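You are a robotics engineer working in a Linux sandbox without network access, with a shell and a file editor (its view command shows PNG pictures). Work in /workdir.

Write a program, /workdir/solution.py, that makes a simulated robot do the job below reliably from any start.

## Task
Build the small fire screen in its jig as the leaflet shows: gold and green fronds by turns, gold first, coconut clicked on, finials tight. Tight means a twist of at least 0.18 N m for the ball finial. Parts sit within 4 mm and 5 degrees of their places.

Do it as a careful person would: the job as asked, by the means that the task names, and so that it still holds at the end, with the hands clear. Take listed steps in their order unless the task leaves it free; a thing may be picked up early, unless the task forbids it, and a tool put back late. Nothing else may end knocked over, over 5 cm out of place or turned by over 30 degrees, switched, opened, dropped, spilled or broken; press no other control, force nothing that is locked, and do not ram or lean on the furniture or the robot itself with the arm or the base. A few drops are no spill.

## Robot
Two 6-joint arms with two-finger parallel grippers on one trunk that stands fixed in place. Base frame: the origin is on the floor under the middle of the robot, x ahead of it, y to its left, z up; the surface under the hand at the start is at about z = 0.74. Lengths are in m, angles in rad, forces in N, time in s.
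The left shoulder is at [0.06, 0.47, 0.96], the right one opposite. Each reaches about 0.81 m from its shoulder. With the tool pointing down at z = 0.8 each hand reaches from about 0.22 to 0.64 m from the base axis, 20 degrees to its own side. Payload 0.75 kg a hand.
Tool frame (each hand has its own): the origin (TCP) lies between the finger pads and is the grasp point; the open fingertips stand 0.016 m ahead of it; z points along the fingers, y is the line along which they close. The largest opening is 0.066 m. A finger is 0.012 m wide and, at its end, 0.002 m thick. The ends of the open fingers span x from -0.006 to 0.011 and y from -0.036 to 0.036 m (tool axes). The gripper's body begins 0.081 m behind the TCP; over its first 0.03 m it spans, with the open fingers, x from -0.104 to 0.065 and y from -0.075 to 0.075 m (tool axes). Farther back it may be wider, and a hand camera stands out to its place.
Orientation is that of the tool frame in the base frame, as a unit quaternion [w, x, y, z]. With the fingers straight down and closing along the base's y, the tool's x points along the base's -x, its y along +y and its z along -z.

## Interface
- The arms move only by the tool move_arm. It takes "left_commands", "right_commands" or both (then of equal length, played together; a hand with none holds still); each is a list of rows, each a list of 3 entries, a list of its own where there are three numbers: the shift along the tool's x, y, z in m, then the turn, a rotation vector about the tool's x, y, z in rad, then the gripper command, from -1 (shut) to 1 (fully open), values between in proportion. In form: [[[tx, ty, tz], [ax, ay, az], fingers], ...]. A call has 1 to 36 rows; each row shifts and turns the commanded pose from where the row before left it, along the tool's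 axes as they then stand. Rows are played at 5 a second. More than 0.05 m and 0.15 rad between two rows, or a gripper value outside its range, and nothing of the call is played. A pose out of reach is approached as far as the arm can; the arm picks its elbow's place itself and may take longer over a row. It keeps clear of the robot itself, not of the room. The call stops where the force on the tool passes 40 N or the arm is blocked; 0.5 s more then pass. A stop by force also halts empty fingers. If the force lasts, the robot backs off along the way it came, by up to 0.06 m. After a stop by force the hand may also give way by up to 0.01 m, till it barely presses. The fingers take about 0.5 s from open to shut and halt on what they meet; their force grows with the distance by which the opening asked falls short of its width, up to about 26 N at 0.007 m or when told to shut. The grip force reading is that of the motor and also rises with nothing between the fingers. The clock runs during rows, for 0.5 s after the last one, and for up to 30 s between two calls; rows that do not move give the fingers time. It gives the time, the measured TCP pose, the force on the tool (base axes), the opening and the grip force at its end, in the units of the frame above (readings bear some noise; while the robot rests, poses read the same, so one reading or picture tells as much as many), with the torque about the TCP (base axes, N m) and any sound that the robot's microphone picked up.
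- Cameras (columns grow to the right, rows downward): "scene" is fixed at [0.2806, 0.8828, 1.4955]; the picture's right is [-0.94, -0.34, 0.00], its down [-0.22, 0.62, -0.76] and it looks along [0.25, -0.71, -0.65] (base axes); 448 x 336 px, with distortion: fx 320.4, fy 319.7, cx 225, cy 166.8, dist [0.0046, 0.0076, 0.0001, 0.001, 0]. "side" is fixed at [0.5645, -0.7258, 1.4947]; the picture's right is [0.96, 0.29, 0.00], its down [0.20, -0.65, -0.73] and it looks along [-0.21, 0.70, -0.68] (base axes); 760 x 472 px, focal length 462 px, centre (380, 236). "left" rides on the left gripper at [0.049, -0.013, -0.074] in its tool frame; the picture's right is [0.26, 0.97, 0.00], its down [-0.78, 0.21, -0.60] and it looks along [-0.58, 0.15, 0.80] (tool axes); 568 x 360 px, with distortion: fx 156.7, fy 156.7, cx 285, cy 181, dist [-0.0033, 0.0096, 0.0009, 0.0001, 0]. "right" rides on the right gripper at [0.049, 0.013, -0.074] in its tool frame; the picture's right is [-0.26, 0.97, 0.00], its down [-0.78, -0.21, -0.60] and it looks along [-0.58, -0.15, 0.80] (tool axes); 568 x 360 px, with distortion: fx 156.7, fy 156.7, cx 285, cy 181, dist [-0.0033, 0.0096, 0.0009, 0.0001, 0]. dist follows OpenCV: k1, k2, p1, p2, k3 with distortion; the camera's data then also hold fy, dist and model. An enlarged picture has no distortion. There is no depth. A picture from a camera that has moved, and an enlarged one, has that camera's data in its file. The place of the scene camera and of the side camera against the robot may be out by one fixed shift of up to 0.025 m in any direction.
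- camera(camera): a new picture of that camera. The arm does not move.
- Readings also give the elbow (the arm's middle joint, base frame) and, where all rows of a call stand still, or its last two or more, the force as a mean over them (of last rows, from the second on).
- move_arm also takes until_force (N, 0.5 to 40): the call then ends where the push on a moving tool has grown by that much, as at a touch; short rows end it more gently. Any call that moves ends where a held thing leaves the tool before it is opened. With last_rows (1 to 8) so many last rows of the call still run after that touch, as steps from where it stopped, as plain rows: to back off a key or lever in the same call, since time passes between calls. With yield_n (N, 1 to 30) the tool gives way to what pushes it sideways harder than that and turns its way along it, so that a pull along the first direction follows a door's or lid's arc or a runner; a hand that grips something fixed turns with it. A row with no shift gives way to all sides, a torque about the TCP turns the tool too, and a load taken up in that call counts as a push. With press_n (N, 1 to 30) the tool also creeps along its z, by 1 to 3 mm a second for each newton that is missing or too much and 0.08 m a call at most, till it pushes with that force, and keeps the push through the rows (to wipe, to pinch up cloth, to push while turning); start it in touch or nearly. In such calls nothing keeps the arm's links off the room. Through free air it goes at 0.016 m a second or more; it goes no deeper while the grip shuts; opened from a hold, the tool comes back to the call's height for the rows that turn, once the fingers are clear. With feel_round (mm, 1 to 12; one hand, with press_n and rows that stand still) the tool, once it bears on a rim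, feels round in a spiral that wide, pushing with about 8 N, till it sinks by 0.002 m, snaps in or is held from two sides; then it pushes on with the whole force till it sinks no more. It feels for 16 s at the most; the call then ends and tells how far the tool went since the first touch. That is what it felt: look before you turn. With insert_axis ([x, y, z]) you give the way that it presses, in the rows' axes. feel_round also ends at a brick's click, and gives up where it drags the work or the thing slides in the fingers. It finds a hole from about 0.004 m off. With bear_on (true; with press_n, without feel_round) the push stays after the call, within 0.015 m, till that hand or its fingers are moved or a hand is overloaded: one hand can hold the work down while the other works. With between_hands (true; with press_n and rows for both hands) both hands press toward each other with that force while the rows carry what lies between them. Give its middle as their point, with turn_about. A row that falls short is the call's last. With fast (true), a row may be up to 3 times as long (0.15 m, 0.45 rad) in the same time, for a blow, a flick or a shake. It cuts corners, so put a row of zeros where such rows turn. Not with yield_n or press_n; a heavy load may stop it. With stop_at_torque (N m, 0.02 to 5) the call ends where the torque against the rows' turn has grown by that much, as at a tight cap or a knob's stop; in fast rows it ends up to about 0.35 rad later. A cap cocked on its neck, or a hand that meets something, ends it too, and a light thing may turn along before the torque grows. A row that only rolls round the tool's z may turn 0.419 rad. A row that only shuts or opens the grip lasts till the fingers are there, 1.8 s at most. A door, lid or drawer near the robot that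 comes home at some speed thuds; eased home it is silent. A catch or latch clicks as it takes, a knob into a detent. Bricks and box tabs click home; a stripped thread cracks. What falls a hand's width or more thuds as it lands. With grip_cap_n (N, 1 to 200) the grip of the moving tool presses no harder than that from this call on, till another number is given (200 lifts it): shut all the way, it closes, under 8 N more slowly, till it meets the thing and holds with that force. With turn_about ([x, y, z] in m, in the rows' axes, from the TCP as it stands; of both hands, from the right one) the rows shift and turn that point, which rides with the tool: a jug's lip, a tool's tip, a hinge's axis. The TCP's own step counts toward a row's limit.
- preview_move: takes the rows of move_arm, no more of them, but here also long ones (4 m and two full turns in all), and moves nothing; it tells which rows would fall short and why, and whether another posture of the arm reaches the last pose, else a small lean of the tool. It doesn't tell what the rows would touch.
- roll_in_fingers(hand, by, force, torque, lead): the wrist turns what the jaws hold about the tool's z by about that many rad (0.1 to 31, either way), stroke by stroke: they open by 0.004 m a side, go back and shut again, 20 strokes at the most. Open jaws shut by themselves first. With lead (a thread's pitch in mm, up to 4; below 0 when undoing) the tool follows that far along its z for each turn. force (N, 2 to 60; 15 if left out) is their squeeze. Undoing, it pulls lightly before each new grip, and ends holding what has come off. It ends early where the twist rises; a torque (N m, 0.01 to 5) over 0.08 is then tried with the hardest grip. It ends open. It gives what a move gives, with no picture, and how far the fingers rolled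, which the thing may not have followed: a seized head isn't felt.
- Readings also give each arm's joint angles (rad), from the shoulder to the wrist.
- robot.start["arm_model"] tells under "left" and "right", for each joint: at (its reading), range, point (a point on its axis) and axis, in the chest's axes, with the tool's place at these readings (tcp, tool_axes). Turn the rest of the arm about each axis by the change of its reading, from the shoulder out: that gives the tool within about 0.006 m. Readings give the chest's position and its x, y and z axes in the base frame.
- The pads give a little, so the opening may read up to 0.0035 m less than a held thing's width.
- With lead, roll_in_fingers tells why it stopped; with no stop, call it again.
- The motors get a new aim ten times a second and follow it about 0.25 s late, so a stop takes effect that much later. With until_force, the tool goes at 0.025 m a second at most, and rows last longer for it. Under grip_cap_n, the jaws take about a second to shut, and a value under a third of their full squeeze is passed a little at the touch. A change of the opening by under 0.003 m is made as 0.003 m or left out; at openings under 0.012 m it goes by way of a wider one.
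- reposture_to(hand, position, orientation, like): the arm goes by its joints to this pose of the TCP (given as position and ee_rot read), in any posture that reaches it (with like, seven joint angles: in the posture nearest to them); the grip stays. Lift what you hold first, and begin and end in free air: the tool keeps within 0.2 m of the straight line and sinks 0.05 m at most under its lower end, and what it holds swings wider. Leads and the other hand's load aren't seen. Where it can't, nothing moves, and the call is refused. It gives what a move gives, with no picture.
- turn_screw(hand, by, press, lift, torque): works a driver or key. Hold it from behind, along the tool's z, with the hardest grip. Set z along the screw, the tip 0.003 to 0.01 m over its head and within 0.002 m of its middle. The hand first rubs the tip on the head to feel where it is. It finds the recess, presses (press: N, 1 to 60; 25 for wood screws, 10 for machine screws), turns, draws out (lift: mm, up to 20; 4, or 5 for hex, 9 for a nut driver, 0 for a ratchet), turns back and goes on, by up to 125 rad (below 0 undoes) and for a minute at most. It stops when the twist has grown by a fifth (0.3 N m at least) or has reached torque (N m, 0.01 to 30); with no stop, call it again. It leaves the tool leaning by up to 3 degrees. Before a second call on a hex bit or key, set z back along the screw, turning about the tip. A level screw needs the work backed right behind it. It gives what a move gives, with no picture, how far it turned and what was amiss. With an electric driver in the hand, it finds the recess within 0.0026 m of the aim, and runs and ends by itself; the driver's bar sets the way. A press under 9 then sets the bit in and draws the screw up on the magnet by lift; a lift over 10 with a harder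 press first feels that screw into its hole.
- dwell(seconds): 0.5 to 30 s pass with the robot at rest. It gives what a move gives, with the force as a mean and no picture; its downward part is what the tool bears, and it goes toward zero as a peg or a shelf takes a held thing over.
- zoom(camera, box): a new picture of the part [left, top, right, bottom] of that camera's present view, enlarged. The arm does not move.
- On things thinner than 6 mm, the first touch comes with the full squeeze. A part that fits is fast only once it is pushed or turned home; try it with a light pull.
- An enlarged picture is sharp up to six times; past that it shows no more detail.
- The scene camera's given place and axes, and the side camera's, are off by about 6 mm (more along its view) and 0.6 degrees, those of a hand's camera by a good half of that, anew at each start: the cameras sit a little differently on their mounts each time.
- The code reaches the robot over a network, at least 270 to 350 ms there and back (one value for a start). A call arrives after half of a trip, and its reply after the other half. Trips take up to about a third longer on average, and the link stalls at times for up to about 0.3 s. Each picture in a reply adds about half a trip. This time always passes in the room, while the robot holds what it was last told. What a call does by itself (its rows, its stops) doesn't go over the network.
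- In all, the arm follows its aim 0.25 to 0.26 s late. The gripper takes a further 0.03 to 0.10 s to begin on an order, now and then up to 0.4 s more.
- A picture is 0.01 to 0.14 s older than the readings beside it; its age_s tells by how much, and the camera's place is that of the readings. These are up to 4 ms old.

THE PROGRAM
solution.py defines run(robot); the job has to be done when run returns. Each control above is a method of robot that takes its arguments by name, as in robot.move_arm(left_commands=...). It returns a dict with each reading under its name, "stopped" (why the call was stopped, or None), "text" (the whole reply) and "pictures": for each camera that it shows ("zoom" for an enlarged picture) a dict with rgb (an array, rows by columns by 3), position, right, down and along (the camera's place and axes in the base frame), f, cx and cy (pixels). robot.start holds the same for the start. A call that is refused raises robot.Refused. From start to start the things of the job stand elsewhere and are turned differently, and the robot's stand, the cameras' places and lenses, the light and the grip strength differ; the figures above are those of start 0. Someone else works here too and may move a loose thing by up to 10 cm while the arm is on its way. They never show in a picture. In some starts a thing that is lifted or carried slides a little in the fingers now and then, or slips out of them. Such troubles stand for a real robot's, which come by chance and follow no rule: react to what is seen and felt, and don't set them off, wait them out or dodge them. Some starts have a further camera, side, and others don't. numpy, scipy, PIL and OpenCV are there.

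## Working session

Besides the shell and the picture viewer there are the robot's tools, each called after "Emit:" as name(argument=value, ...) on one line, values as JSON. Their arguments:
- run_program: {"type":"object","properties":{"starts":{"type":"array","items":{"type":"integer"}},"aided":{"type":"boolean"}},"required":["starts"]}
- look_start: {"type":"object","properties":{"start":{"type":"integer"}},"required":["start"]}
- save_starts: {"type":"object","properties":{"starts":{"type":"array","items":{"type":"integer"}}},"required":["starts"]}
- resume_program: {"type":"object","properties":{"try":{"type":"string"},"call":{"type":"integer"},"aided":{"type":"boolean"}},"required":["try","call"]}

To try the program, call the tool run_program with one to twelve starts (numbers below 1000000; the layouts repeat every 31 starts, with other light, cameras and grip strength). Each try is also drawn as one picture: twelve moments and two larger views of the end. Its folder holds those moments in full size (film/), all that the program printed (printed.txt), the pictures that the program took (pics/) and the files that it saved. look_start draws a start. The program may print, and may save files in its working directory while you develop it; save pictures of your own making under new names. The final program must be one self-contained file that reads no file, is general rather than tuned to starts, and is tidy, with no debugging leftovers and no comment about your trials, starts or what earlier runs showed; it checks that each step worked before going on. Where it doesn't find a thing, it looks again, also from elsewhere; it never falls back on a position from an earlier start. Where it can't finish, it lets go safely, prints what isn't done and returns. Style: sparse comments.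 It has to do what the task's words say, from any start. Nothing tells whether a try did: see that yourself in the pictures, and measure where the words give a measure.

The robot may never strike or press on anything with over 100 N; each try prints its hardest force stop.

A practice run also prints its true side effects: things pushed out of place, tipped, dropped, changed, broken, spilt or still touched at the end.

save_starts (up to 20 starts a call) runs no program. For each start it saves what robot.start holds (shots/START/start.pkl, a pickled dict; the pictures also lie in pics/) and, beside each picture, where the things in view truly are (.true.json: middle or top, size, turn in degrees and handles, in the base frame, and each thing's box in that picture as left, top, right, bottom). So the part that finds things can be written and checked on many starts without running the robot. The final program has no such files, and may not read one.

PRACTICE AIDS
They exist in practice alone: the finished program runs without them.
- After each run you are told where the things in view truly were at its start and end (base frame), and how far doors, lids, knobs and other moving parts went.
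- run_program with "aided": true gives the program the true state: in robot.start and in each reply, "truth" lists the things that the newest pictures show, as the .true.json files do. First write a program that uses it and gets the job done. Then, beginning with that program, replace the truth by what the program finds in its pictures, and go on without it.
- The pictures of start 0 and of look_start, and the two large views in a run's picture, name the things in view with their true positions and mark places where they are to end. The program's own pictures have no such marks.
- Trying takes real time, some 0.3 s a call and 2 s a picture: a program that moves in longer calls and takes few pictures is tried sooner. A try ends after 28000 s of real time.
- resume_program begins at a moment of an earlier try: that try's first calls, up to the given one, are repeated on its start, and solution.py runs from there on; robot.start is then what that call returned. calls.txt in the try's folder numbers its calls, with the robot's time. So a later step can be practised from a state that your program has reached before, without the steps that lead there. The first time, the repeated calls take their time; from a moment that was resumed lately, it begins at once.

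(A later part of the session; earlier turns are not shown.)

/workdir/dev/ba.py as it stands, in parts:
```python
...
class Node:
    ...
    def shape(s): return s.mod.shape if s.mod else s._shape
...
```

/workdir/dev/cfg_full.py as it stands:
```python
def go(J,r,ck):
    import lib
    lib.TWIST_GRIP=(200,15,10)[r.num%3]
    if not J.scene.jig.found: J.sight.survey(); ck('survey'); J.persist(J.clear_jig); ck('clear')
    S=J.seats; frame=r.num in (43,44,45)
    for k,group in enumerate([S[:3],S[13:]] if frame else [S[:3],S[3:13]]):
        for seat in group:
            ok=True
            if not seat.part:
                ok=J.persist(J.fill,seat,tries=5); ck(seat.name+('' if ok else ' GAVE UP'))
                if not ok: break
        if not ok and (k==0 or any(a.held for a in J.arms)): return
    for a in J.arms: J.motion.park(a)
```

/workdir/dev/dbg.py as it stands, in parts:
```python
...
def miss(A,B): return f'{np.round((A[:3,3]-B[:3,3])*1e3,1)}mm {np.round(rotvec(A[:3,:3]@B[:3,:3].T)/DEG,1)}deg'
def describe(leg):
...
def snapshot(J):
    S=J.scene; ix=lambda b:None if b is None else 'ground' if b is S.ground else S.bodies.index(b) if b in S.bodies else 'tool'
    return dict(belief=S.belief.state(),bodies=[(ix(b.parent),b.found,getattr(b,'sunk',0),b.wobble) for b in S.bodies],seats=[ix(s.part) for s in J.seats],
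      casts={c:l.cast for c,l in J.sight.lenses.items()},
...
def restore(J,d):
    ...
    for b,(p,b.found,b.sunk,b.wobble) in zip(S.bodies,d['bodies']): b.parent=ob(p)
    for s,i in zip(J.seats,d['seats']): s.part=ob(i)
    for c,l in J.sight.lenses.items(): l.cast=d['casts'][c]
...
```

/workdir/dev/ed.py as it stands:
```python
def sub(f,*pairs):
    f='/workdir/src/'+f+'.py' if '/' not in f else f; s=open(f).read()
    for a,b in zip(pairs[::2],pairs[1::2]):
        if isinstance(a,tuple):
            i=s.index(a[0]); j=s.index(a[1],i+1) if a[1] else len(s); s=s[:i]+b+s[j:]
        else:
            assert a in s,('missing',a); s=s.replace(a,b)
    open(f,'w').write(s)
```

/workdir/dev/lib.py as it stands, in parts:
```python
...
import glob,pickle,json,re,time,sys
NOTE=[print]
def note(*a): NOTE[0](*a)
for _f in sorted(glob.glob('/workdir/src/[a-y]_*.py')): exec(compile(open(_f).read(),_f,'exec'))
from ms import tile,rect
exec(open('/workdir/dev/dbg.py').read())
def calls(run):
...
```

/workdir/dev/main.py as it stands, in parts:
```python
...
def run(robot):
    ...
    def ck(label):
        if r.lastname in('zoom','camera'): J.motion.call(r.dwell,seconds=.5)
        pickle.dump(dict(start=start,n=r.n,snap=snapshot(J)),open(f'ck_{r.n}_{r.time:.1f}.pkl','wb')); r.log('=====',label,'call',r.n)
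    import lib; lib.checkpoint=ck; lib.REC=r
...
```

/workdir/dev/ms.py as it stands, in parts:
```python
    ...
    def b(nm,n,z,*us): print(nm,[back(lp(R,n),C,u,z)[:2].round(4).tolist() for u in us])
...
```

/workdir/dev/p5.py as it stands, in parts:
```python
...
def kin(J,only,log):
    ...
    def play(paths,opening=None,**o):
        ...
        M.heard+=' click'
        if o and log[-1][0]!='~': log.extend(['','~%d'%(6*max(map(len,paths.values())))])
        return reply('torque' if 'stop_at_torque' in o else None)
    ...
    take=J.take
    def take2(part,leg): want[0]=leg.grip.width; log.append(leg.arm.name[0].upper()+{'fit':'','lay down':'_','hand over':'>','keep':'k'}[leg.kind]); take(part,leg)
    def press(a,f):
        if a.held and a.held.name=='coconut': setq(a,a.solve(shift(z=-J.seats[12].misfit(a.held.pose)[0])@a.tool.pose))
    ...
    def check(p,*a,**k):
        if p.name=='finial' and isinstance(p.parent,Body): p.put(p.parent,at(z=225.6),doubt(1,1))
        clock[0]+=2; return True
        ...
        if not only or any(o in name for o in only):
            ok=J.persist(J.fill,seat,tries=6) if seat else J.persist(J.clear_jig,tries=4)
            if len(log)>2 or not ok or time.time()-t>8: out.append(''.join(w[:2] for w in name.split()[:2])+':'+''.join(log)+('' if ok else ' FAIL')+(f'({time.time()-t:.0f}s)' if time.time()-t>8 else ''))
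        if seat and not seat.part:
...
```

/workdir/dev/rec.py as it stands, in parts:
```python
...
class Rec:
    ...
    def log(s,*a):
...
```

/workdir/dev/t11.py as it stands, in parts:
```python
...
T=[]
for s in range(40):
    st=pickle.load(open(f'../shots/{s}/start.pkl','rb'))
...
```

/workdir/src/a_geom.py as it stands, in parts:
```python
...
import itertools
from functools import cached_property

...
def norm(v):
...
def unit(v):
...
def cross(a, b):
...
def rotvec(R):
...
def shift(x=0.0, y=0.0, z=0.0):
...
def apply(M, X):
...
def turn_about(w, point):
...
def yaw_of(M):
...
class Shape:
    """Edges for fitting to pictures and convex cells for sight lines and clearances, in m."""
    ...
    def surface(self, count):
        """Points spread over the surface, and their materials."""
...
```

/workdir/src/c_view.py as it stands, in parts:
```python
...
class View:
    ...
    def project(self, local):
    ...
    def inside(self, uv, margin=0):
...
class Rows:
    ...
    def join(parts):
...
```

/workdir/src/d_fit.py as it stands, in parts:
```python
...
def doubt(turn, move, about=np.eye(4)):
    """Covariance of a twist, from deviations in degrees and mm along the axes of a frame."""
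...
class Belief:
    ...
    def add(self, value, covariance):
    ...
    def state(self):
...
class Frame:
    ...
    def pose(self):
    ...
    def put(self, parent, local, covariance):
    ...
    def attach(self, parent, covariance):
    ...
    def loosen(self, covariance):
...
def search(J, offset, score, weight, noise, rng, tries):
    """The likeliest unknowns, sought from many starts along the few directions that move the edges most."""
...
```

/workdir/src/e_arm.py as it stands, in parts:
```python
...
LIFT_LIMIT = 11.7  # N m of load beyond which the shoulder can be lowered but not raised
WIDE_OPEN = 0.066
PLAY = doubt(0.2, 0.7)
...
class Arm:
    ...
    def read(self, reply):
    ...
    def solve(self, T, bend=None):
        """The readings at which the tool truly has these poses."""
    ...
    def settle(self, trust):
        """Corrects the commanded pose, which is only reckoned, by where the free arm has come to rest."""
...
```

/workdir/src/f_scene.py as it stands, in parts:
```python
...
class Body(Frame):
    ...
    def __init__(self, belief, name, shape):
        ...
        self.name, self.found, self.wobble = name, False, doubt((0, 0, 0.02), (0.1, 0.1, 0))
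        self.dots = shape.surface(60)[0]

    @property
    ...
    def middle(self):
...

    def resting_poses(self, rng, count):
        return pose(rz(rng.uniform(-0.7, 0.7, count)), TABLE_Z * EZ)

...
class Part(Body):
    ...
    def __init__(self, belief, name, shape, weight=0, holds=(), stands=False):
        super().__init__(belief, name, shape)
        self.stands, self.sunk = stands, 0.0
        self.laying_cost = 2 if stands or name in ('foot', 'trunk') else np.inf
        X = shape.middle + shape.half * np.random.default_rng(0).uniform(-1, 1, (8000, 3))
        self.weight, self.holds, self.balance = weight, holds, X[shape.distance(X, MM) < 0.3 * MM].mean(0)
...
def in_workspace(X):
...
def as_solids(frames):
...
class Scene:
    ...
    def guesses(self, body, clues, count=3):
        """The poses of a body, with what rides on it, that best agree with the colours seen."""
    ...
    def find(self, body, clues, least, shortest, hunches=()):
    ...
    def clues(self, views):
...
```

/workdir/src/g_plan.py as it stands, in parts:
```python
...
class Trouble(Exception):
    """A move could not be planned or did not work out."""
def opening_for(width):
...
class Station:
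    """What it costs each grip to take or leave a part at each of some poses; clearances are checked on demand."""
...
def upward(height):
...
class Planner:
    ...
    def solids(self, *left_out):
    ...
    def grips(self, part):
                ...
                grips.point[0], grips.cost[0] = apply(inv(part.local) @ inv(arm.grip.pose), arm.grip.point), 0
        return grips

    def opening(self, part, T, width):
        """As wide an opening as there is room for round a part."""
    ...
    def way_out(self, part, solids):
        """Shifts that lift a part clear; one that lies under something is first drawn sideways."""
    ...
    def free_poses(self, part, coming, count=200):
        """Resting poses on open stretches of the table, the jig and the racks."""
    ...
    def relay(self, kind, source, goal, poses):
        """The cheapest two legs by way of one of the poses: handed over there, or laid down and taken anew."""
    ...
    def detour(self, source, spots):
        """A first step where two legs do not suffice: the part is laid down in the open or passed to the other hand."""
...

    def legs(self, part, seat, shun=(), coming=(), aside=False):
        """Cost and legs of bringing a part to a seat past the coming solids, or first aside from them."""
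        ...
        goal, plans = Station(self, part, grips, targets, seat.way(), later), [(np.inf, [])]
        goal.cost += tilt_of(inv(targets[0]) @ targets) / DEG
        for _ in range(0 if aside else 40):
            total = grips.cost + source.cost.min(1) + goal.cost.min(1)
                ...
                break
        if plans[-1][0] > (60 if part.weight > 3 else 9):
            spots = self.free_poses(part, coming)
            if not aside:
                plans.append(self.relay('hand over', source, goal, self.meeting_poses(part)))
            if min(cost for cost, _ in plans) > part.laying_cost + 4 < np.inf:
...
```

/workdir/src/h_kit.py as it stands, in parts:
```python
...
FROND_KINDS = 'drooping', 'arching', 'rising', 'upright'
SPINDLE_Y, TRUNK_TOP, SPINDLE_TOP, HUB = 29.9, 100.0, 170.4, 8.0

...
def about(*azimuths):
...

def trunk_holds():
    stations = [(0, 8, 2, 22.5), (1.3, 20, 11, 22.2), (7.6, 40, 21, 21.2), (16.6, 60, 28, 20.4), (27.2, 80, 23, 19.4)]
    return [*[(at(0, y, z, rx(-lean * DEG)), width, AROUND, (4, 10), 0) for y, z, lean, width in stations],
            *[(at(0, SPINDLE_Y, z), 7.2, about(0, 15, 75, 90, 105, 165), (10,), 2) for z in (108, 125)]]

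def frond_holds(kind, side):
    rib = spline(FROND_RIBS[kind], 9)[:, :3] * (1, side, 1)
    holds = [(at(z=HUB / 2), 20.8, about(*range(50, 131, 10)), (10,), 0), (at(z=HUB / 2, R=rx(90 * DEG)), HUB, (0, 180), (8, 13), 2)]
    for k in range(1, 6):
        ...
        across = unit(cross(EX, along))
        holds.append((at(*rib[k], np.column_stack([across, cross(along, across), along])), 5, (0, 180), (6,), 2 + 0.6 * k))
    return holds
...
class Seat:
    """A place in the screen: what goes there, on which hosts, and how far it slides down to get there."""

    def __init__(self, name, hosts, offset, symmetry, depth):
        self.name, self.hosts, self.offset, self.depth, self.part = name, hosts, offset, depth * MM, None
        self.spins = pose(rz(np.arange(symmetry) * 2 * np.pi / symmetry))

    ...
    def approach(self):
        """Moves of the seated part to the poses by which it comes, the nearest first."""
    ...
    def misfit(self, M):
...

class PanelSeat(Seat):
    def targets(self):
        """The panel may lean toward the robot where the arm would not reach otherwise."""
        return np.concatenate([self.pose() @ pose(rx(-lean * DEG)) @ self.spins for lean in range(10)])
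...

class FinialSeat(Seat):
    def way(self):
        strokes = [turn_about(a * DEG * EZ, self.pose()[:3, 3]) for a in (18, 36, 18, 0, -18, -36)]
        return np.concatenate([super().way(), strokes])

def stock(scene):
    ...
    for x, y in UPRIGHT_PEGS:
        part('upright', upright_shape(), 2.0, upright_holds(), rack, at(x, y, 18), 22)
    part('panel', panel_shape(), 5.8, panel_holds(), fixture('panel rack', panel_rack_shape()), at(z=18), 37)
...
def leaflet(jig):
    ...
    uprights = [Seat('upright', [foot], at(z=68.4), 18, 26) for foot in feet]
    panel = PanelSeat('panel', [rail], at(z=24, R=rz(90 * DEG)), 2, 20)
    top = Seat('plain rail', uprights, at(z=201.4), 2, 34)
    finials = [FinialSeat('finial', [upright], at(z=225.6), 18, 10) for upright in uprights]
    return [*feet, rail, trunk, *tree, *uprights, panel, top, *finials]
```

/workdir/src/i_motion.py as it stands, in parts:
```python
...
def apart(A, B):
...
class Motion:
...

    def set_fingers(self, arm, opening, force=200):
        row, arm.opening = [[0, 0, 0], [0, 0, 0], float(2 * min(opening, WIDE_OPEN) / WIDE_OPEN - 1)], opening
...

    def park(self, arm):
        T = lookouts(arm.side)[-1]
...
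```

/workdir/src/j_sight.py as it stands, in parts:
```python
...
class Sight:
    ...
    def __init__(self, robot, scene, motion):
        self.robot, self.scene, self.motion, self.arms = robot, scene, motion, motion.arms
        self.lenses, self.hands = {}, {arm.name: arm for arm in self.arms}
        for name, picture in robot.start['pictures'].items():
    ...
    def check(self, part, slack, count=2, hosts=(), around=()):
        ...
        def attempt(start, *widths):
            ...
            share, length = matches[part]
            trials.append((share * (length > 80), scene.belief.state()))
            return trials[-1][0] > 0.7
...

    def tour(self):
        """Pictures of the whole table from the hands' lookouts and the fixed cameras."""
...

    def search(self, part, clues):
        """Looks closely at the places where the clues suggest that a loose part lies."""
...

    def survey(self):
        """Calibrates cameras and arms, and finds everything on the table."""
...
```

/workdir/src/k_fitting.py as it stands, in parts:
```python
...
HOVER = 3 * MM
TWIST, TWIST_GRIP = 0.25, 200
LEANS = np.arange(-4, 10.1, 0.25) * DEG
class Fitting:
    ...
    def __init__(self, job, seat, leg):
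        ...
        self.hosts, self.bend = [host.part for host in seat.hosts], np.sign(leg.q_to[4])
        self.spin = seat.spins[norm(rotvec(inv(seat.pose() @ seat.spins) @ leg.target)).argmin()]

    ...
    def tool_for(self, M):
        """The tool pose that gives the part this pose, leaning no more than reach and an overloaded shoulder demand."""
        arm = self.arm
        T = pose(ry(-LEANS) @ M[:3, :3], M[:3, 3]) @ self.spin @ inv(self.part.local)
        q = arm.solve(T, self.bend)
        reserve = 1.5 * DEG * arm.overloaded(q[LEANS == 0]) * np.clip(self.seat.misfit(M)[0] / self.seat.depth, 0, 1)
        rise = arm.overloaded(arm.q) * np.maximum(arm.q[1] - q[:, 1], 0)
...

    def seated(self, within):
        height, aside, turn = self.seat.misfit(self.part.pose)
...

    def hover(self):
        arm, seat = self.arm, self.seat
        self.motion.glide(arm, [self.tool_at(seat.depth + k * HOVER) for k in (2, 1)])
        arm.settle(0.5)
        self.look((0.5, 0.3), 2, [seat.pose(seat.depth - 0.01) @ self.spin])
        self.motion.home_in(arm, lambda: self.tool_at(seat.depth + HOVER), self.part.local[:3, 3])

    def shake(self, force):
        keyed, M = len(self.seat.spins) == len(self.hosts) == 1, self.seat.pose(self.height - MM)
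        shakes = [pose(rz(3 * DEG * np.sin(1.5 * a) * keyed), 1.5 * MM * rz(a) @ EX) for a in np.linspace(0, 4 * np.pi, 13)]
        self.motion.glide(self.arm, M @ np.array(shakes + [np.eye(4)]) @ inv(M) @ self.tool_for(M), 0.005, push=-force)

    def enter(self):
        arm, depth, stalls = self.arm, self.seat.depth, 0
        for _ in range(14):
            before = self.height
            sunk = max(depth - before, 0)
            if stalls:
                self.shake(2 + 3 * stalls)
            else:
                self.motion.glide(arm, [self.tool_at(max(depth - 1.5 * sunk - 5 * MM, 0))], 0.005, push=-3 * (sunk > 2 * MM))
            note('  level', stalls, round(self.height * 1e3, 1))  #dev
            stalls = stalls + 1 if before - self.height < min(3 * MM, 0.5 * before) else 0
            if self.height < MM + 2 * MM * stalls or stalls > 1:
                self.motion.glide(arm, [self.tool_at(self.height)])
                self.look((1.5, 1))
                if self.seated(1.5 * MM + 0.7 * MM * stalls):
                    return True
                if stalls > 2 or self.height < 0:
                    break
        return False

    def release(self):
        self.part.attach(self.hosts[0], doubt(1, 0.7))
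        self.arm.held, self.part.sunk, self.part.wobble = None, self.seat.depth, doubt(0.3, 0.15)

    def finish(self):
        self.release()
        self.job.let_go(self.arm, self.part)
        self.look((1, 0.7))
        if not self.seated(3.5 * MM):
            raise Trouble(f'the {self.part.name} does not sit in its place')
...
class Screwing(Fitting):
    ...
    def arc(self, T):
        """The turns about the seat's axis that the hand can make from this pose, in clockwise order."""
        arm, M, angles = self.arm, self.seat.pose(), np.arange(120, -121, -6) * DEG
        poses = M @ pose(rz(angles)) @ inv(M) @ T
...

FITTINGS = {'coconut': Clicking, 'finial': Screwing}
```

View /workdir/v/a.png

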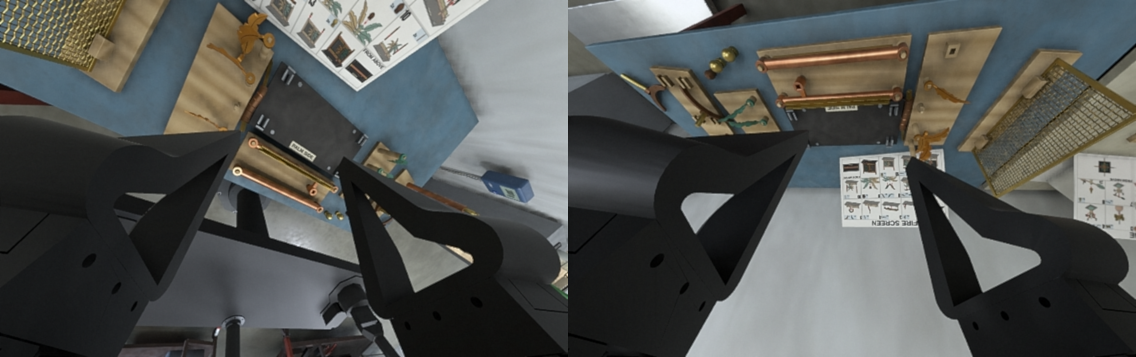

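```bash
cd /workdir/src; sed -n 80,100p d_fit.py; cat > l_job.py <<'E'
# ---------------------------------------------------------------- the job

ATTEMPTS = 12
ELBOW_ROOM = Shape([rod(OTHER, 170, 0, 300)])


class Job:
    def __init__(self, robot):
        self.scene = Scene()
        self.arms = [Arm(self.scene.belief, name, robot.start) for name in ('left', 'right')]
        stock(self.scene)
        self.seats, self.planner = leaflet(self.scene.jig), Planner(self.scene, self.arms)
        self.motion = Motion(robot, self.planner)
        self.sight, self.jig_clear = Sight(robot, self.scene, self.motion), False

    def holder(self, part):
        return next((arm for arm in self.arms if arm.held is part), None)

    def loose_parts(self):
        return [b for b in self.scene.bodies if isinstance(b, Part) and b not in [seat.part for seat in self.seats]]

    def coming(self, seats):
        """The solids that will fill these seats."""
        shapes = {b.name: b.shape for b in self.scene.bodies}
        return [(shapes[seat.name], seat.pose(), 0) for seat in seats if not seat.part]

    def require(self, part, *arguments):
        if not self.sight.check(part, *arguments):
            part.found = False
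            raise Trouble(f'the {part.name} is not where it was expected')

    def reach_for(self, part, leg):
        arm, motion, G, planned = leg.arm, self.motion, leg.grip.pose, part.pose
        opening = self.planner.opening(part, planned @ G, leg.grip.width)
        motion.travel(arm, planned @ G @ shift(z=-BACK_OFF), leg.q_from[4], opening)
        self.require(part, (1.5, 1.5))
        T = part.pose @ G
        distance, angle = apart(planned @ G, T)
        if distance > 6 * MM or angle > 8 * DEG:
            raise Trouble(f'the {part.name} has moved')
        motion.glide(arm, [T @ shift(z=-0.75 * BACK_OFF), T @ shift(z=-3 * MM), T])
        motion.home_in(arm, lambda: T)

    def take(self, part, leg, lifting):
        arm, motion, grip = leg.arm, self.motion, leg.grip
        other, host, place = self.arms[1 - self.arms.index(arm)], part.parent, part.local
        handed = other.held is part
        if not handed:
            motion.park(other)
        self.reach_for(part, leg)
        gentle = part.cocks and isinstance(host, Body) and lifting
        motion.set_fingers(arm, 0, 8 if gentle else FULL_GRIP)
        note('grip', part.name, round(arm.width * 1e3, 1), round(grip.width * 1e3, 1))  #dev
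        if not -4.5 * MM < arm.width - grip.width < 2.5 * MM:
            motion.set_fingers(arm, opening_for(max(arm.width, grip.width)))
            motion.glide(arm, [arm.tool.pose @ shift(z=-BACK_OFF)])
            part.shunned.append(grip.pose)
            raise Trouble(f'the fingers missed the {part.name}')
        part.attach(arm.tool, doubt(1, 1, grip.pose))
        if handed:
            self.let_go(other, part)
        arm.held, arm.grip = part, grip
        if lifting and not handed:
            self.lift(part, leg, host, place)
        if gentle:
            motion.set_fingers(arm, 0)
        motion.park(other)

    def lift(self, part, leg, host, place):
        """Draws a part from its host, and puts it back if the host comes along."""
        arm, T, hosts = leg.arm, leg.arm.tool.pose, [host] * isinstance(host, Body)
        lead = part.lead(leg.grip, 3 * DEG * len(hosts))
        self.motion.glide(arm, leg.way_out @ part.pose @ lead @ inv(part.local), 0.005 if hosts else 0.008, push=2 * len(hosts))
        part.found = self.sight.check(part, (3, 2), 2, hosts)
        if host in self.sight.doubted:
            self.motion.glide(arm, [T], 0.005)
            part.put(host, place, doubt(1, 0.7))
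            part.shunned.append(leg.grip.pose)
            self.let_go(arm, part)
            raise Trouble(f'the {part.name} sticks to the {host.name}')
        if not part.found:
            raise Trouble(f'the {part.name} is not seen in the fingers')

    def let_go(self, arm, part):
        arm.held = None
        self.motion.set_fingers(arm, self.planner.opening(part, arm.tool.pose, arm.grip.width))
        self.motion.glide(arm, [arm.tool.pose @ shift(z=-BACK_OFF)])

    def lay_down(self, part, leg):
        arm, motion = leg.arm, self.motion
        motion.travel(arm, leg.way_in[-1] @ leg.target @ inv(part.local), leg.q_to[4])
        self.require(part, (1.5, 1))
        T = leg.target @ inv(part.local)
        motion.glide(arm, [shift(z=8 * MM) @ T, shift(z=-MM) @ T], 0.005)
        part.attach(self.scene.ground, doubt(4, 3, shift(*part.balance)))
        part.laying_cost += 3
        self.let_go(arm, part)
        self.require(part, (2, 2))

    def carry(self, part, seat, legs):
        begun = seat is not None and seat.bears(part)
        for leg in legs:
            if leg.arm.held is not part:
                self.take(part, leg, not begun)
            if leg.kind == 'lay down':
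                return self.lay_down(part, leg)
            if leg.kind == 'hand over':
                self.motion.travel(leg.arm, leg.target @ inv(part.local), leg.q_to[4])
            if leg.kind == 'fit':
                FITTINGS.get(seat.name, Fitting)(self, seat, leg).run(begun)
                seat.part = part

    def regain(self, part):
        """Looks for a part on its host or in the fingers, then anywhere."""
        if self.holder(part) or isinstance(part.parent, Body):
            self.motion.park(*self.arms)
            part.found = True
            part.found = part.known and self.sight.check(part, (3, 2), 3)
        if not part.found and self.holder(part):
            raise Trouble(f'the {part.name} is not seen in the fingers')
        if not part.found:
            self.sight.hunt(part)

    def review(self):
        """Looks again at the racks and fitted parts that a picture has cast doubt on."""
        for body in [b for b in self.scene.bodies if b in self.sight.doubted]:
            seat = next((s for s in self.seats if s.part is body), None)
            self.motion.park(*self.arms)
            note('review', body.name)  #dev
            if not isinstance(body, Part):
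                self.sight.relocate(body)
            elif not self.sight.check(body, (2, 2), 3):
                body.found = False
            if seat and not (body.found and seat.fits(body.pose)):
                seat.part = None
        self.sight.doubted.clear()

    def dare_more(self):
        self.planner.daring = min(self.planner.daring + MM, 3 * MM)

    def set_aside(self, part, coming):
        legs = self.planner.aside(part, coming)
        if not legs:
            self.dare_more()
            raise Trouble(f'no grip moves the {part.name} aside')
        self.carry(part, None, legs)

    def clear_jig(self):
        """Lays the trunk aside if feet and rail would cover it."""
        seat, coming = self.seats[3], self.coming(self.seats[:3])
        trunk = next(b for b in self.scene.bodies if b.name == seat.name)
        if not trunk.known:
            self.regain(trunk)
        clear = 0 if self.holder(trunk) else gap(coming, apply(trunk.pose, trunk.dots)[None], 0, 0.06)[0]
        self.jig_clear = clear > 0.05 or clear > 8 * MM and self.planner.legs(trunk, seat, coming)[0] < 14
        if not self.jig_clear:
            self.set_aside(trunk, coming)

    def unblock(self, part):
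        """Moves the nearest loose neighbour away from a part that no grip reaches."""
        def distance(other):
            return norm((other.middle - part.middle)[:2])
        near = [b for b in self.loose_parts() if b is not part and b.known and b.laying_cost < np.inf and distance(b) < 0.17]
        if near:
            self.planner.daring = 0.0
            self.set_aside(min(near, key=distance), [(ELBOW_ROOM, shift(*part.middle[:2], TABLE_Z), 0), *self.coming(self.seats)])

    def fill(self, seat):
        """Plans and carries out the way of the part that is easiest to bring to a seat."""
        parts = [b for b in self.loose_parts() if b.name == seat.name]
        for arm in self.arms:
            if arm.held and arm.held not in parts:
                self.set_aside(arm.held, self.coming(self.seats))
        parts = [b for b in parts if self.holder(b)] or [b for b in parts if seat.bears(b)] or parts
        for part in parts:
            if not part.known:
                self.regain(part)
        _, legs, part = min([(*self.planner.legs(part, seat), part) for part in parts], key=lambda plan: plan[0])
        if not legs and self.planner.daring > 1.5 * MM and not self.holder(part):
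            self.unblock(part)
        if not legs or legs[-1].kind == 'keep':
            self.dare_more()
        if not legs:
            raise Trouble(f'no grip brings the {seat.name} to its place')
        self.carry(part, seat, legs)

    def next_seat(self):
        return next((seat for seat in self.seats if not seat.part), None)

    def step(self, seat):
        if self.sight.doubted:
            self.review()
        elif not self.jig_clear:
            self.clear_jig()
        else:
            self.fill(seat)
            if not self.next_seat():
                self.motion.park(*self.arms)
                self.sight.inspect([s.part for s in self.seats])
                self.review()

    def build(self):
        self.sight.survey()
        checkpoint('survey')  #dev
        self.assemble()

    def assemble(self):
        attempts = Counter()
        while seat := self.next_seat():
            stage = seat, self.jig_clear
            attempts[stage] += 1
            if attempts[stage] == 1:
                self.planner.daring = 0.0
            try:
                self.step(seat)
            except Trouble as trouble:
                note('TROUBLE', trouble)  #dev
                print(trouble)
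            checkpoint(seat.name if seat.part else '')  #dev
            if attempts[stage] >= ATTEMPTS and not seat.part:
                raise Trouble(f'giving up on the {seat.name}')

    def put_away(self, arm):
        """Lays down what a hand holds; if no good spot is found, it is lowered till it touches."""
        part = arm.held
        part.laying_cost, part.found = 0, True
        with suppress(Trouble):
            self.set_aside(part, [])
        if arm.held:
            height = apply(part.pose, part.shape.corners)[:, 2].min() - TABLE_Z
            with suppress(Trouble):
                self.motion.glide(arm, [shift(z=-height) @ arm.tool.pose], 0.005, until_force=12)
            part.attach(self.scene.ground, 0)
            self.let_go(arm, part)

    def wind_up(self):
        for arm in self.arms:
            with suppress(Trouble):
                if arm.held:
                    self.put_away(arm)
            with suppress(Trouble):
                self.motion.park(arm)
        missing = [seat.name for seat in self.seats if not seat.part]
        print('Not done: ' + ', '.join(missing) if missing else 'The fire screen is built.')


def run(robot):
    job = Job(robot)
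    try:
        job.build()
    except Trouble as trouble:
        print(trouble)
    job.wind_up()
E
PYTHONPATH=../dev python - <<'E'
from ed import sub
sub('a_geom',"from functools","from collections import Counter\nfrom contextlib import suppress\nfrom functools")
sub('f_scene',"""        self.dots = shape.surface(60)[0]
""","""        self.dots, self.stands = shape.surface(60)[0], False
""",
"""        self.stands, self.sunk = stands, 0.0
        self.laying_cost = 2 if stands or name in ('foot', 'trunk') else np.inf
""","""        self.stands, self.cocks, self.sunk, self.shunned = stands, 'frond' in name, 0.0, []
        self.laying_cost = {'foot': 2, 'trunk': 2, 'finial': 2, 'coconut': 2, 'upright': 12}.get(name, np.inf)
""",
"    def resting_poses(self, rng, count):\n        faces",'''    def lead(self, grip, angle):
        """A tilt that lets the hub of a frond held by its blade run ahead upward, so that it does not lock on its post."""
        lever = grip.point * (1, 1, 0)
        return turn_about(self.cocks * (norm(lever) > 0.015) * angle * cross(EZ, unit(lever)), 4 * MM * EZ)

    def resting_poses(self, rng, count):
        faces''')
sub('g_plan',("    def legs(self, part, seat","        goal.cost += tilt_of"),'''    def source(self, part, solids):
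        grips = self.grips(part)
        held = grips.taken[0]
        source = Station(self, part, grips, part.pose[None], upward(0.01) if held else self.way_out(part, solids), solids)
        if held:
            source.cost[:, 0], source.checked[:] = np.where(grips.taken, 0, np.inf), True
        return source

    def aside(self, part, coming):
        """The legs of laying a part down away from the coming solids."""
        legs = self.detour(self.source(part, self.solids(part)), self.free_poses(part, coming))[1]
        note('aside', part.name, [describe(leg) for leg in legs[:1]], [leg.target[:3, 3] for leg in legs[:1]])  #dev
        return legs

    def legs(self, part, seat, coming=()):
        """Cost and legs of bringing a part to a seat past the coming solids."""
        source, targets = self.source(part, [*self.solids(part), *coming]), seat.targets()
        if seat.bears(part):
            targets = seat.pose() @ pose(rz([yaw_of(inv(seat.pose()) @ part.pose)]))
        grips, plans = source.grips, [(np.inf, [])]
        goal = Station(self, part, grips, targets, seat.way(), source.solids)
''',"range(0 if aside else 40)","range(40)",
"if plans[-1][0] > (60 if part.weight > 3 else 9):","if plans[-1][0] > (60 if part.weight > 3 else 9) and not seat.bears(part):",
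"""            if not aside:
                plans.append(self.relay('hand""","""            plans.append(self.relay('hand""",
"""        return grips

    def opening""","""        for G in part.shunned:
            D = inv(G) @ grips.pose[1:]
            grips.cost[1:] += 3 * np.exp(-norm(rotvec(D)) / 0.4 - norm(D[:, :3, 3]) / 0.02)
        return grips

    def opening""")
sub('h_kit',"TRUNK_TOP, SPINDLE_TOP, HUB = 29.9, 100.0,","TRUNK_TOP, SPINDLE_TOP, HUB = 29.9, 98.7,",
"width, AROUND, (4, 10), 0) for y, z, lean, width in stations],","width, AROUND, (4, 11), 0) for y, z, lean, width in stations],\n            (at(z=-16), 10.2, flats, (11,), 2),",
"7.2, about(0, 15, 75, 90, 105, 165), (10,), 2)","7.2, flats, (10,), 2)",
"def trunk_holds():\n","def trunk_holds():\n    flats = about(0, 15, 75, 90, 105, 165)\n",
"[(at(z=HUB / 2), 20.8,","[(at(z=HUB - 1.2), 20.8,","2 + 0.6 * k))","4 + 0.6 * k))",
"at(z=24, R","at(z=22.4, R","at(z=225.6), 18, 10)","at(z=227.5), 18, 8)",
"at(x, y, 18), 22)","at(x, y, 18), 22, stands=True)",
"        self.spins = pose(rz(np.arange(symmetry) * 2 * np.pi / symmetry))","        self.spins, self.visits = pose(rz(np.arange(symmetry) * 2 * np.pi / symmetry)), 0",
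"""

class PanelSeat""",'''
    def fits(self, M, within=None):
        """Whether a pose is in line with the seat and no higher above it than within, or than pictures can tell."""
        height, aside, turn = self.misfit(M)
        return height < (within or (5.5 if 'frond' in self.name else 3.5) * MM) and aside < 3.5 * MM and turn < 11 * DEG

    def bears(self, part):
        """Whether a part has been left partway in, and is better pushed on than drawn out."""
        return part.known and isinstance(part.parent, Body) and self.visits < self.most_visits and self.fits(part.pose, self.depth + MM)


class PanelSeat''',
'''slides down to get there."""
''','''slides down to get there."""
    most_visits = 3
''',"class FinialSeat(Seat):\n","class FinialSeat(Seat):\n    most_visits = np.inf\n\n")
sub('i_motion',"force=200","force=FULL_GRIP",("    def park(self, arm):",""),'''    def park(self, *arms):
        for arm in arms:
            T = lookouts(arm.side)[-1]
            if np.abs(arm.q - arm.solve(T, 1)).max() > 0.15:
                self.travel(arm, T, opening=None if arm.held else WIDE_OPEN)
''')
sub('e_arm',"WIDE_OPEN = 0.066","WIDE_OPEN, FULL_GRIP = 0.066, 200")
sub('j_sight',"self.lenses, self.hands = {}, {arm.name: arm for arm in self.arms}","self.lenses, self.hands, self.doubted = {}, {arm.name: arm for arm in self.arms}, set()",
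("            trials.append((share","    def tour"),'''            trials.append((share * (length > 80), scene.belief.state(), matches))
            return trials[-1][0] > 0.7

        views += self.close_ups(cameras[:count], X, 0.015)
        if not attempt(np.eye(4), 1):
            views += self.close_ups(cameras[count:], X, 0.03)
            trials.clear()
            pivots = [turn_about(a * DEG * EY, 8 * MM * EZ) for a in ((0, 15, -15, 35, -35, 60, -60) if arm else (0,))]
            any(attempt(*start) for start in [(np.eye(4), 1)] + [(pivot, 4, 1) for pivot in pivots])
        share, outcome, matches = max(trials, key=lambda trial: trial[0])
        scene.belief.restore(outcome if share > 0.55 else state)
        self.cast_doubt({b: m for b, m in matches.items() if b is not part})
        return share > 0.55

    def cast_doubt(self, matches):
        self.doubted |= {b for b, (share, length) in matches.items()
                         if isinstance(b, Body) and b.name not in ('jig', 'easel') and share < 0.42 and length > 300}

    def inspect(self, parts):
        """Looks over the whole of what is built."""
        X = np.concatenate([apply(part.pose, part.dots) for part in parts])
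        for part in parts:
            part.loosen(9 * part.wobble)
        matches = self.scene.fit(self.close_ups(self.lenses, X, 0.02), [self.scene.jig, *parts])
        note('inspect', [round(float(m[0]), 2) for m in matches.values()])  #dev
        self.cast_doubt(matches)

''',
("    def search(self, part","    def survey"),'''    def search(self, body, clues):
        """Looks closely at the places where the clues suggest that a loose thing lies."""
        scene, body.found = self.scene, False
        for M, _ in scene.guesses(body, clues):
            body.put(scene.ground, M, 0)
            views = self.close_ups(self.best_cameras(body)[:3], body.middle[None], body.shape.reach + 0.03)
            if views:
                scene.find(body, scene.clues(views), 0.65, 150, [shift(*body.middle[:2], TABLE_Z) if body.stands else M])
            if body.found:
                for c in clues:
                    c.add(as_solids([body]))
                return

    def areas(self, spots, radius):
        """Enlarged pictures of these stretches of the table, from each camera that faces them."""
        return [view for spot in spots for camera, lens in self.lenses.items()
                if lens.inside(lens.project(apply(inv(self.frame(camera).pose), spot)))
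                for view in self.close_ups([camera], spot + radius * np.array([EX, EY, -EX, -EY]), 0.03)]

    def relocate(self, rack):
        """Finds a rack that may have been shifted."""
        state, rack.found = self.scene.belief.state(), False
        self.search(rack, self.scene.clues(self.areas([np.append(rack.middle[:2], TABLE_Z)], 0.26)))
        if not rack.found:
            self.scene.belief.restore(state)
        rack.found = True

    def hunt(self, part):
        """Seeks a lost part near its last place, then all over the table, then from other sides."""
        scene, last = self.scene, np.append(part.middle[:2], TABLE_Z)
        table = apply(scene.jig.pose, [(x, y, 0) for x in (-0.17, 0.07) for y in (-0.5, -0.25, 0, 0.25, 0.5)])
        part.found = False
        for stage in range(0 if in_workspace(last) else 1, 4):
            for arm in self.arms:
                if stage < 2 or arm.held:
                    self.motion.park(arm)
                else:
                    self.motion.travel(arm, lookouts(arm.side)[stage - 2])
            self.search(part, scene.clues(self.areas(table if stage else [last], max(0.14, part.shape.reach + 0.05))))
            if part.found:
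                return
        raise Trouble(f'the {part.name} cannot be found')

''')
sub('k_fitting',"TWIST, TWIST_GRIP = 0.25, 200","SNUG, TIGHT = 0.12, 0.19  # N m",
"self.spin = seat.spins[norm(rotvec(inv(seat.pose() @ seat.spins) @ leg.target)).argmin()]","self.spin = pose(rz(yaw_of(inv(seat.pose()) @ leg.target)))",
"""        arm = self.arm
        T = pose(ry(-LEANS) @ M[:3, :3], M[:3, 3]) @ self.spin @ inv(self.part.local)
""","""        arm, height = self.arm, self.seat.misfit(M)[0]
        lead = self.part.lead(arm.grip, -4.5 * DEG * np.clip((self.seat.depth - height) / 0.012, 0, 1))
        T = pose(ry(-LEANS) @ M[:3, :3], M[:3, 3]) @ self.spin @ lead @ inv(self.part.local)
""","np.clip(self.seat.misfit(M)[0] / self.seat.depth, 0, 1)","np.clip(height / self.seat.depth, 0, 1)",
("    def seated(self, within):","    def hover(self):"),'''    def seated(self, within=None):
        note('  misfit', np.array(self.seat.misfit(self.part.pose)) / (MM, MM, DEG), miss(self.part.pose, self.seat.pose() @ self.spin))  #dev
        return self.seat.fits(self.part.pose, within)

    def run(self, begun):
        seat = self.seat
        seat.visits = seat.visits + 1 if begun else 1
        if not begun:
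            self.arrive()
        for attempt in range(3):
            if attempt or not begun:
                self.hover()
            if self.enter() or self.seated(max(seat.depth / 2, seat.depth - 0.014)):
                return self.finish()
            for height in np.arange(self.height, seat.depth + HOVER, 7 * MM):
                self.motion.glide(self.arm, [self.tool_at(height + 7 * MM)], 0.005, push=3)
        raise Trouble(f'the {self.part.name} does not go in')

    def arrive(self):
        seat, moves = self.seat, self.seat.approach()
        self.motion.travel(self.arm, self.tool_for(moves[-1] @ seat.pose()), self.bend)
        for stretch in [moves[2:-1], moves[:2]] if len(moves) > 1 else [moves[:0]]:
            self.look((1.5, 1), 3, [seat.pose() @ self.spin])
            if len(stretch):
                self.motion.glide(self.arm, [self.tool_for(move @ seat.pose()) for move in stretch[::-1]])
                self.arm.settle(0.35)

''',"if not self.seated(3.5 * MM):","if not self.seated():",
"if self.seated(1.5 * MM + 0.7 * MM * stalls):","if self.seated((1.5 + 0.7 * stalls + 2 * self.part.cocks) * MM):",
"np.arange(120, -121, -6)","np.arange(120, -121, -6)",
("    def hover(self):\n        self.grasp","FITTINGS ="),'''    def hover(self):
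        self.grasp = self.spin @ inv(self.part.local)
        angles = self.arc(self.circle(0, 0))
        self.motion.glide(self.arm, self.circle(angles[angles >= 0][::-1], self.seat.depth + 3 * HOVER))
        self.spin = pose(rz(angles[0])) @ self.spin
        super().hover()

    def enter(self):
        if self.height > self.seat.depth + MM:
            self.motion.glide(self.arm, [self.tool_at(self.seat.depth - 4 * MM)], 0.005)
            self.shake(3)
            self.look((1.5, 1))
        return self.seated(self.seat.depth + MM)

    def stroke(self, angles, **options):
        """Turns the finial through these angles and goes back with open fingers; true if the twist stopped it."""
        arm, motion = self.arm, self.motion
        if not arm.held:
            motion.home_in(arm, lambda: self.circle(angles[0], self.height))
            motion.set_fingers(arm, 0)
        try:
            reply = motion.glide(arm, self.circle(angles, self.height), push=-4, **options)
            note('stroke', len(angles) * 6 - 6, options, round(arm.width * 1e3, 1), reply[arm.name + '_gripper_force'], reply[arm.name + '_wrist_torque'][2], bool(reply['stopped']))  #dev
        finally:
            if arm.held:
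                self.release()
            motion.set_fingers(arm, opening_for(arm.grip.width))
        poses = self.circle(self.angles, self.height)
        motion.glide(arm, poses[norm(rotvec(inv(poses) @ arm.tool.pose)).argmin()::-1])
        arm.settle(0.35)
        return bool(reply['stopped'])

    def run_down(self):
        """Turns the finial till it bears on the rail."""
        angles = self.angles[self.angles <= 0]
        for k in range(int(20 * np.pi / max(np.ptp(self.angles), 1))):
            snug, angles = self.stroke(angles, stop_at_torque=SNUG), self.angles
            if snug or k % 4 == 0:
                self.look((1, 1.2))
                if not self.seated(self.seat.depth + MM):
                    return False
                if snug and self.height < 2.5 * MM:
                    return True
        return False

    def finish(self):
        self.grasp = self.spin @ inv(self.part.local)
        self.angles = self.arc(self.circle(0, 0))
        snug = self.run_down()
        tight = snug and any(self.stroke(self.angles[:7], stop_at_torque=TIGHT) for _ in range(3))
        if snug:
            self.stroke(self.angles[:7])  # a stop makes the wrist spring back, so the last stroke has none
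        self.job.let_go(self.arm, self.part)
        if not snug:
            raise Trouble('the finial does not run down its thread')
        if not tight:
            note('TROUBLE not tight')  #dev
            print('the fingers slip on a finial before its twist is confirmed')


''')
sub('/workdir/dev/lib.py',"NOTE=[print]\n","NOTE=[print]\ndef checkpoint(label): pass\n","exec(open('/workdir/dev/dbg.py').read())","exec(open('/workdir/dev/dbg.py').read()); del run")
sub('/workdir/dev/main.py',"r.log('=====',label,'call',r.n)","r.log('=====' if label else '--',label,'call',r.n)")
sub('/workdir/dev/dbg.py',"return dict(belief","return dict(clear=J.jig_clear,belief","    for s,i in zip(J.seats","    J.jig_clear=d.get('clear',any(d['seats']))\n    for s,i in zip(J.seats")
sub('/workdir/dev/p5.py',"def take2(part,leg):","def take2(part,leg,l):","take(part,leg)\n","take(part,leg,l)\n","at(z=225.6)","at(z=227.5)",
"ok=J.persist(J.fill,seat,tries=6) if seat else J.persist(J.clear_jig,tries=4)","""J.planner.daring=0.
            for _ in range(8):
                try: J.fill(seat) if seat else J.clear_jig()
                except Trouble as e: lib.print(e)
                ok=seat.part if seat else J.jig_clear
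                if ok: break""",
"if len(log)>2 or","if len([l for l in log if l[:1] not in '~'])>2 or","log[-1][0]!='~'","log[-1][:1]!='~'")
E
cat > ../dev/cfg.py <<'E'
def go(J,r,ck):
    try: J.assemble() if J.scene.jig.found else J.build()
    except Trouble as t: r.log('TROUBLE',t)
    J.wind_up(); r.log('END',[s.name for s in J.seats if not s.part][:1])
E
cd ../dev; cp cfg.py cfg_full.py; A="011_44@-1 31 32 33 34 35 36 011_46" B="011_47 37 38 39 40 41 42 011_45" ./kin | cut -c1-260
```

```text
    @property
    def local(self):
        return self.offset if self.slot is None else self.belief.values[self.slot]

    @property
    def pose(self):
        return self.local if self.parent is None else self.parent.pose @ self.local

    def own_rates(self):
        return adjoint(self.pose)

    def rates(self):
        """Twist in the base frame per error of each unknown."""
        A = np.zeros((6, len(self.belief.P))) if self.parent is None else self.parent.rates()
        if self.slot is not None:
            A[:, block(self.slot)] = self.own_rates()
        return A

    def put(self, parent, local, covariance):
        self.parent = parent
        self.belief.assign(self.slot, local, covariance)
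011_44@-1 [0.54 0.16] fo:!no grip brings foot to its p!!no grip brings foot to its p!R_!no grip brings foot to its p!R co:!?!!?!!?!!?!!?!!?!!?!!?! FAIL sim 978 cpu 39
31 [0.54 0.12]  sim 1072 cpu 36
32 [0.59 0.02]  sim 1168 cpu 43
33 [0.54 0.01]  sim 1071 cpu 40
34 [0.53 0.1 ]  sim 1047 cpu 36
35 [0.59 0.05] argr:R>LkR(9s) sim 1147 cpu 39
36 [0.54 0.11]  sim 1078 cpu 35
011_46 [0.53 0.07]  sim 1087 cpu 39
011_47 [0.55 0.22]  sim 1088 cpu 34
37 [0.54 0.12]  sim 1083 cpu 32
38 [0.54 0.16]  sim 1111 cpu 39
39 [0.54 0.11] fo:!no grip brings foot to its p!!no grip brings foot to its p!R_L>R(8s) sim 1139 cpu 45
40 [0.54 0.22] drgr:R>LkRkLkRk!no grip brings drooping gree!LkRkLk FAIL(22s) sim 1207 cpu 57
41 [0.58 0.11] rigo:!no grip brings rising gold f!L>RkL(12s) sim 1190 cpu 49
42 [0.54 0.11]  sim 1076 cpu 36
011_45 [0.58 0.06] argr:R>LkR(10s) upgr:R>LkR(12s) co:!?!!?!!?!!?!!?!!?!!?!!?! FAIL sim 1119 cpu 69
```

```bash
cd /workdir; ls; wc -l src/*.py; ls runs | tail -20; cat dev/cfg.py; cat dev/main.py
```

```text
ck
dev
lg
mont.py
pics
runs
shots
solution.py
src
st
start0
tr.py
v
   297 src/a_geom.py
   152 src/b_models.py
   201 src/c_view.py
   145 src/d_fit.py
   179 src/e_arm.py
   288 src/f_scene.py
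   393 src/g_plan.py
   163 src/h_kit.py
   129 src/i_motion.py
   183 src/j_sight.py
   200 src/k_fitting.py
   253 src/l_job.py
  2583 total
007_start42
008_start33
008_start37
008_start38
009_start31
009_start34
009_start38
009_start42
010_start31
010_start34
010_start38
010_start42
011_start43
011_start44
011_start45
011_start46
011_start47
012_start43
013_start43
014_start43
def go(J,r,ck):
    try: J.assemble() if J.scene.jig.found else J.build()
    except Trouble as t: r.log('TROUBLE',t)
    J.wind_up(); r.log('END',[s.name for s in J.seats if not s.part][:1])
from lib import *
from rec import Rec
import traceback
def run(robot):
    r=Rec(robot); NOTE[0]=r.log; cnt=[0]
    def name(): cnt[0]+=1; return f'look_{r.n:04d}_{cnt[0]}.jpg'
    SHOW[0]=name
    cfg={}; exec(open('/workdir/dev/cfg.py').read(),globals(),cfg)
    here=os.path.basename(os.getcwd()); key=lambda d:np.round(np.concatenate([d['left_joint angles'],d['right_joint angles']]),3)
    if r.start['time_s']>0:
        fs=glob.glob(f'/workdir/runs/*_start{r.num}*/ck_*.pkl'); f=min(sorted(fs)[::-1],key=lambda f:round(abs(float(f.split('_')[-1][:-4])-r.start['time_s']),1))
        d=pickle.load(open(f,'rb')); r.log('resume',f,r.start['time_s']); r.start=d['start']; r.n=d['n']
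        for p in r.start['pictures'].values(): p['rgb']=np.zeros(p['shape'],np.uint8)
        J=Job(r); restore(J,d['snap'])
    else: J=Job(r)
    start={k:v for k,v in r.start.items() if k!='pictures'}; start['pictures']={c:{**{k:v for k,v in p.items() if k!='rgb'},'shape':p['rgb'].shape} for c,p in r.start['pictures'].items()}
    def ck(label):
        if r.lastname in('zoom','camera'): J.motion.call(r.dwell,seconds=.5)
        pickle.dump(dict(start=start,n=r.n,snap=snapshot(J)),open(f'ck_{r.n}_{r.time:.1f}.pkl','wb')); r.log('=====' if label else '--',label,'call',r.n)
    import lib; lib.checkpoint=ck; lib.REC=r
    try: cfg['go'](J,r,ck)
    except Exception: r.log('CRASH',traceback.format_exc()[-900:])
```

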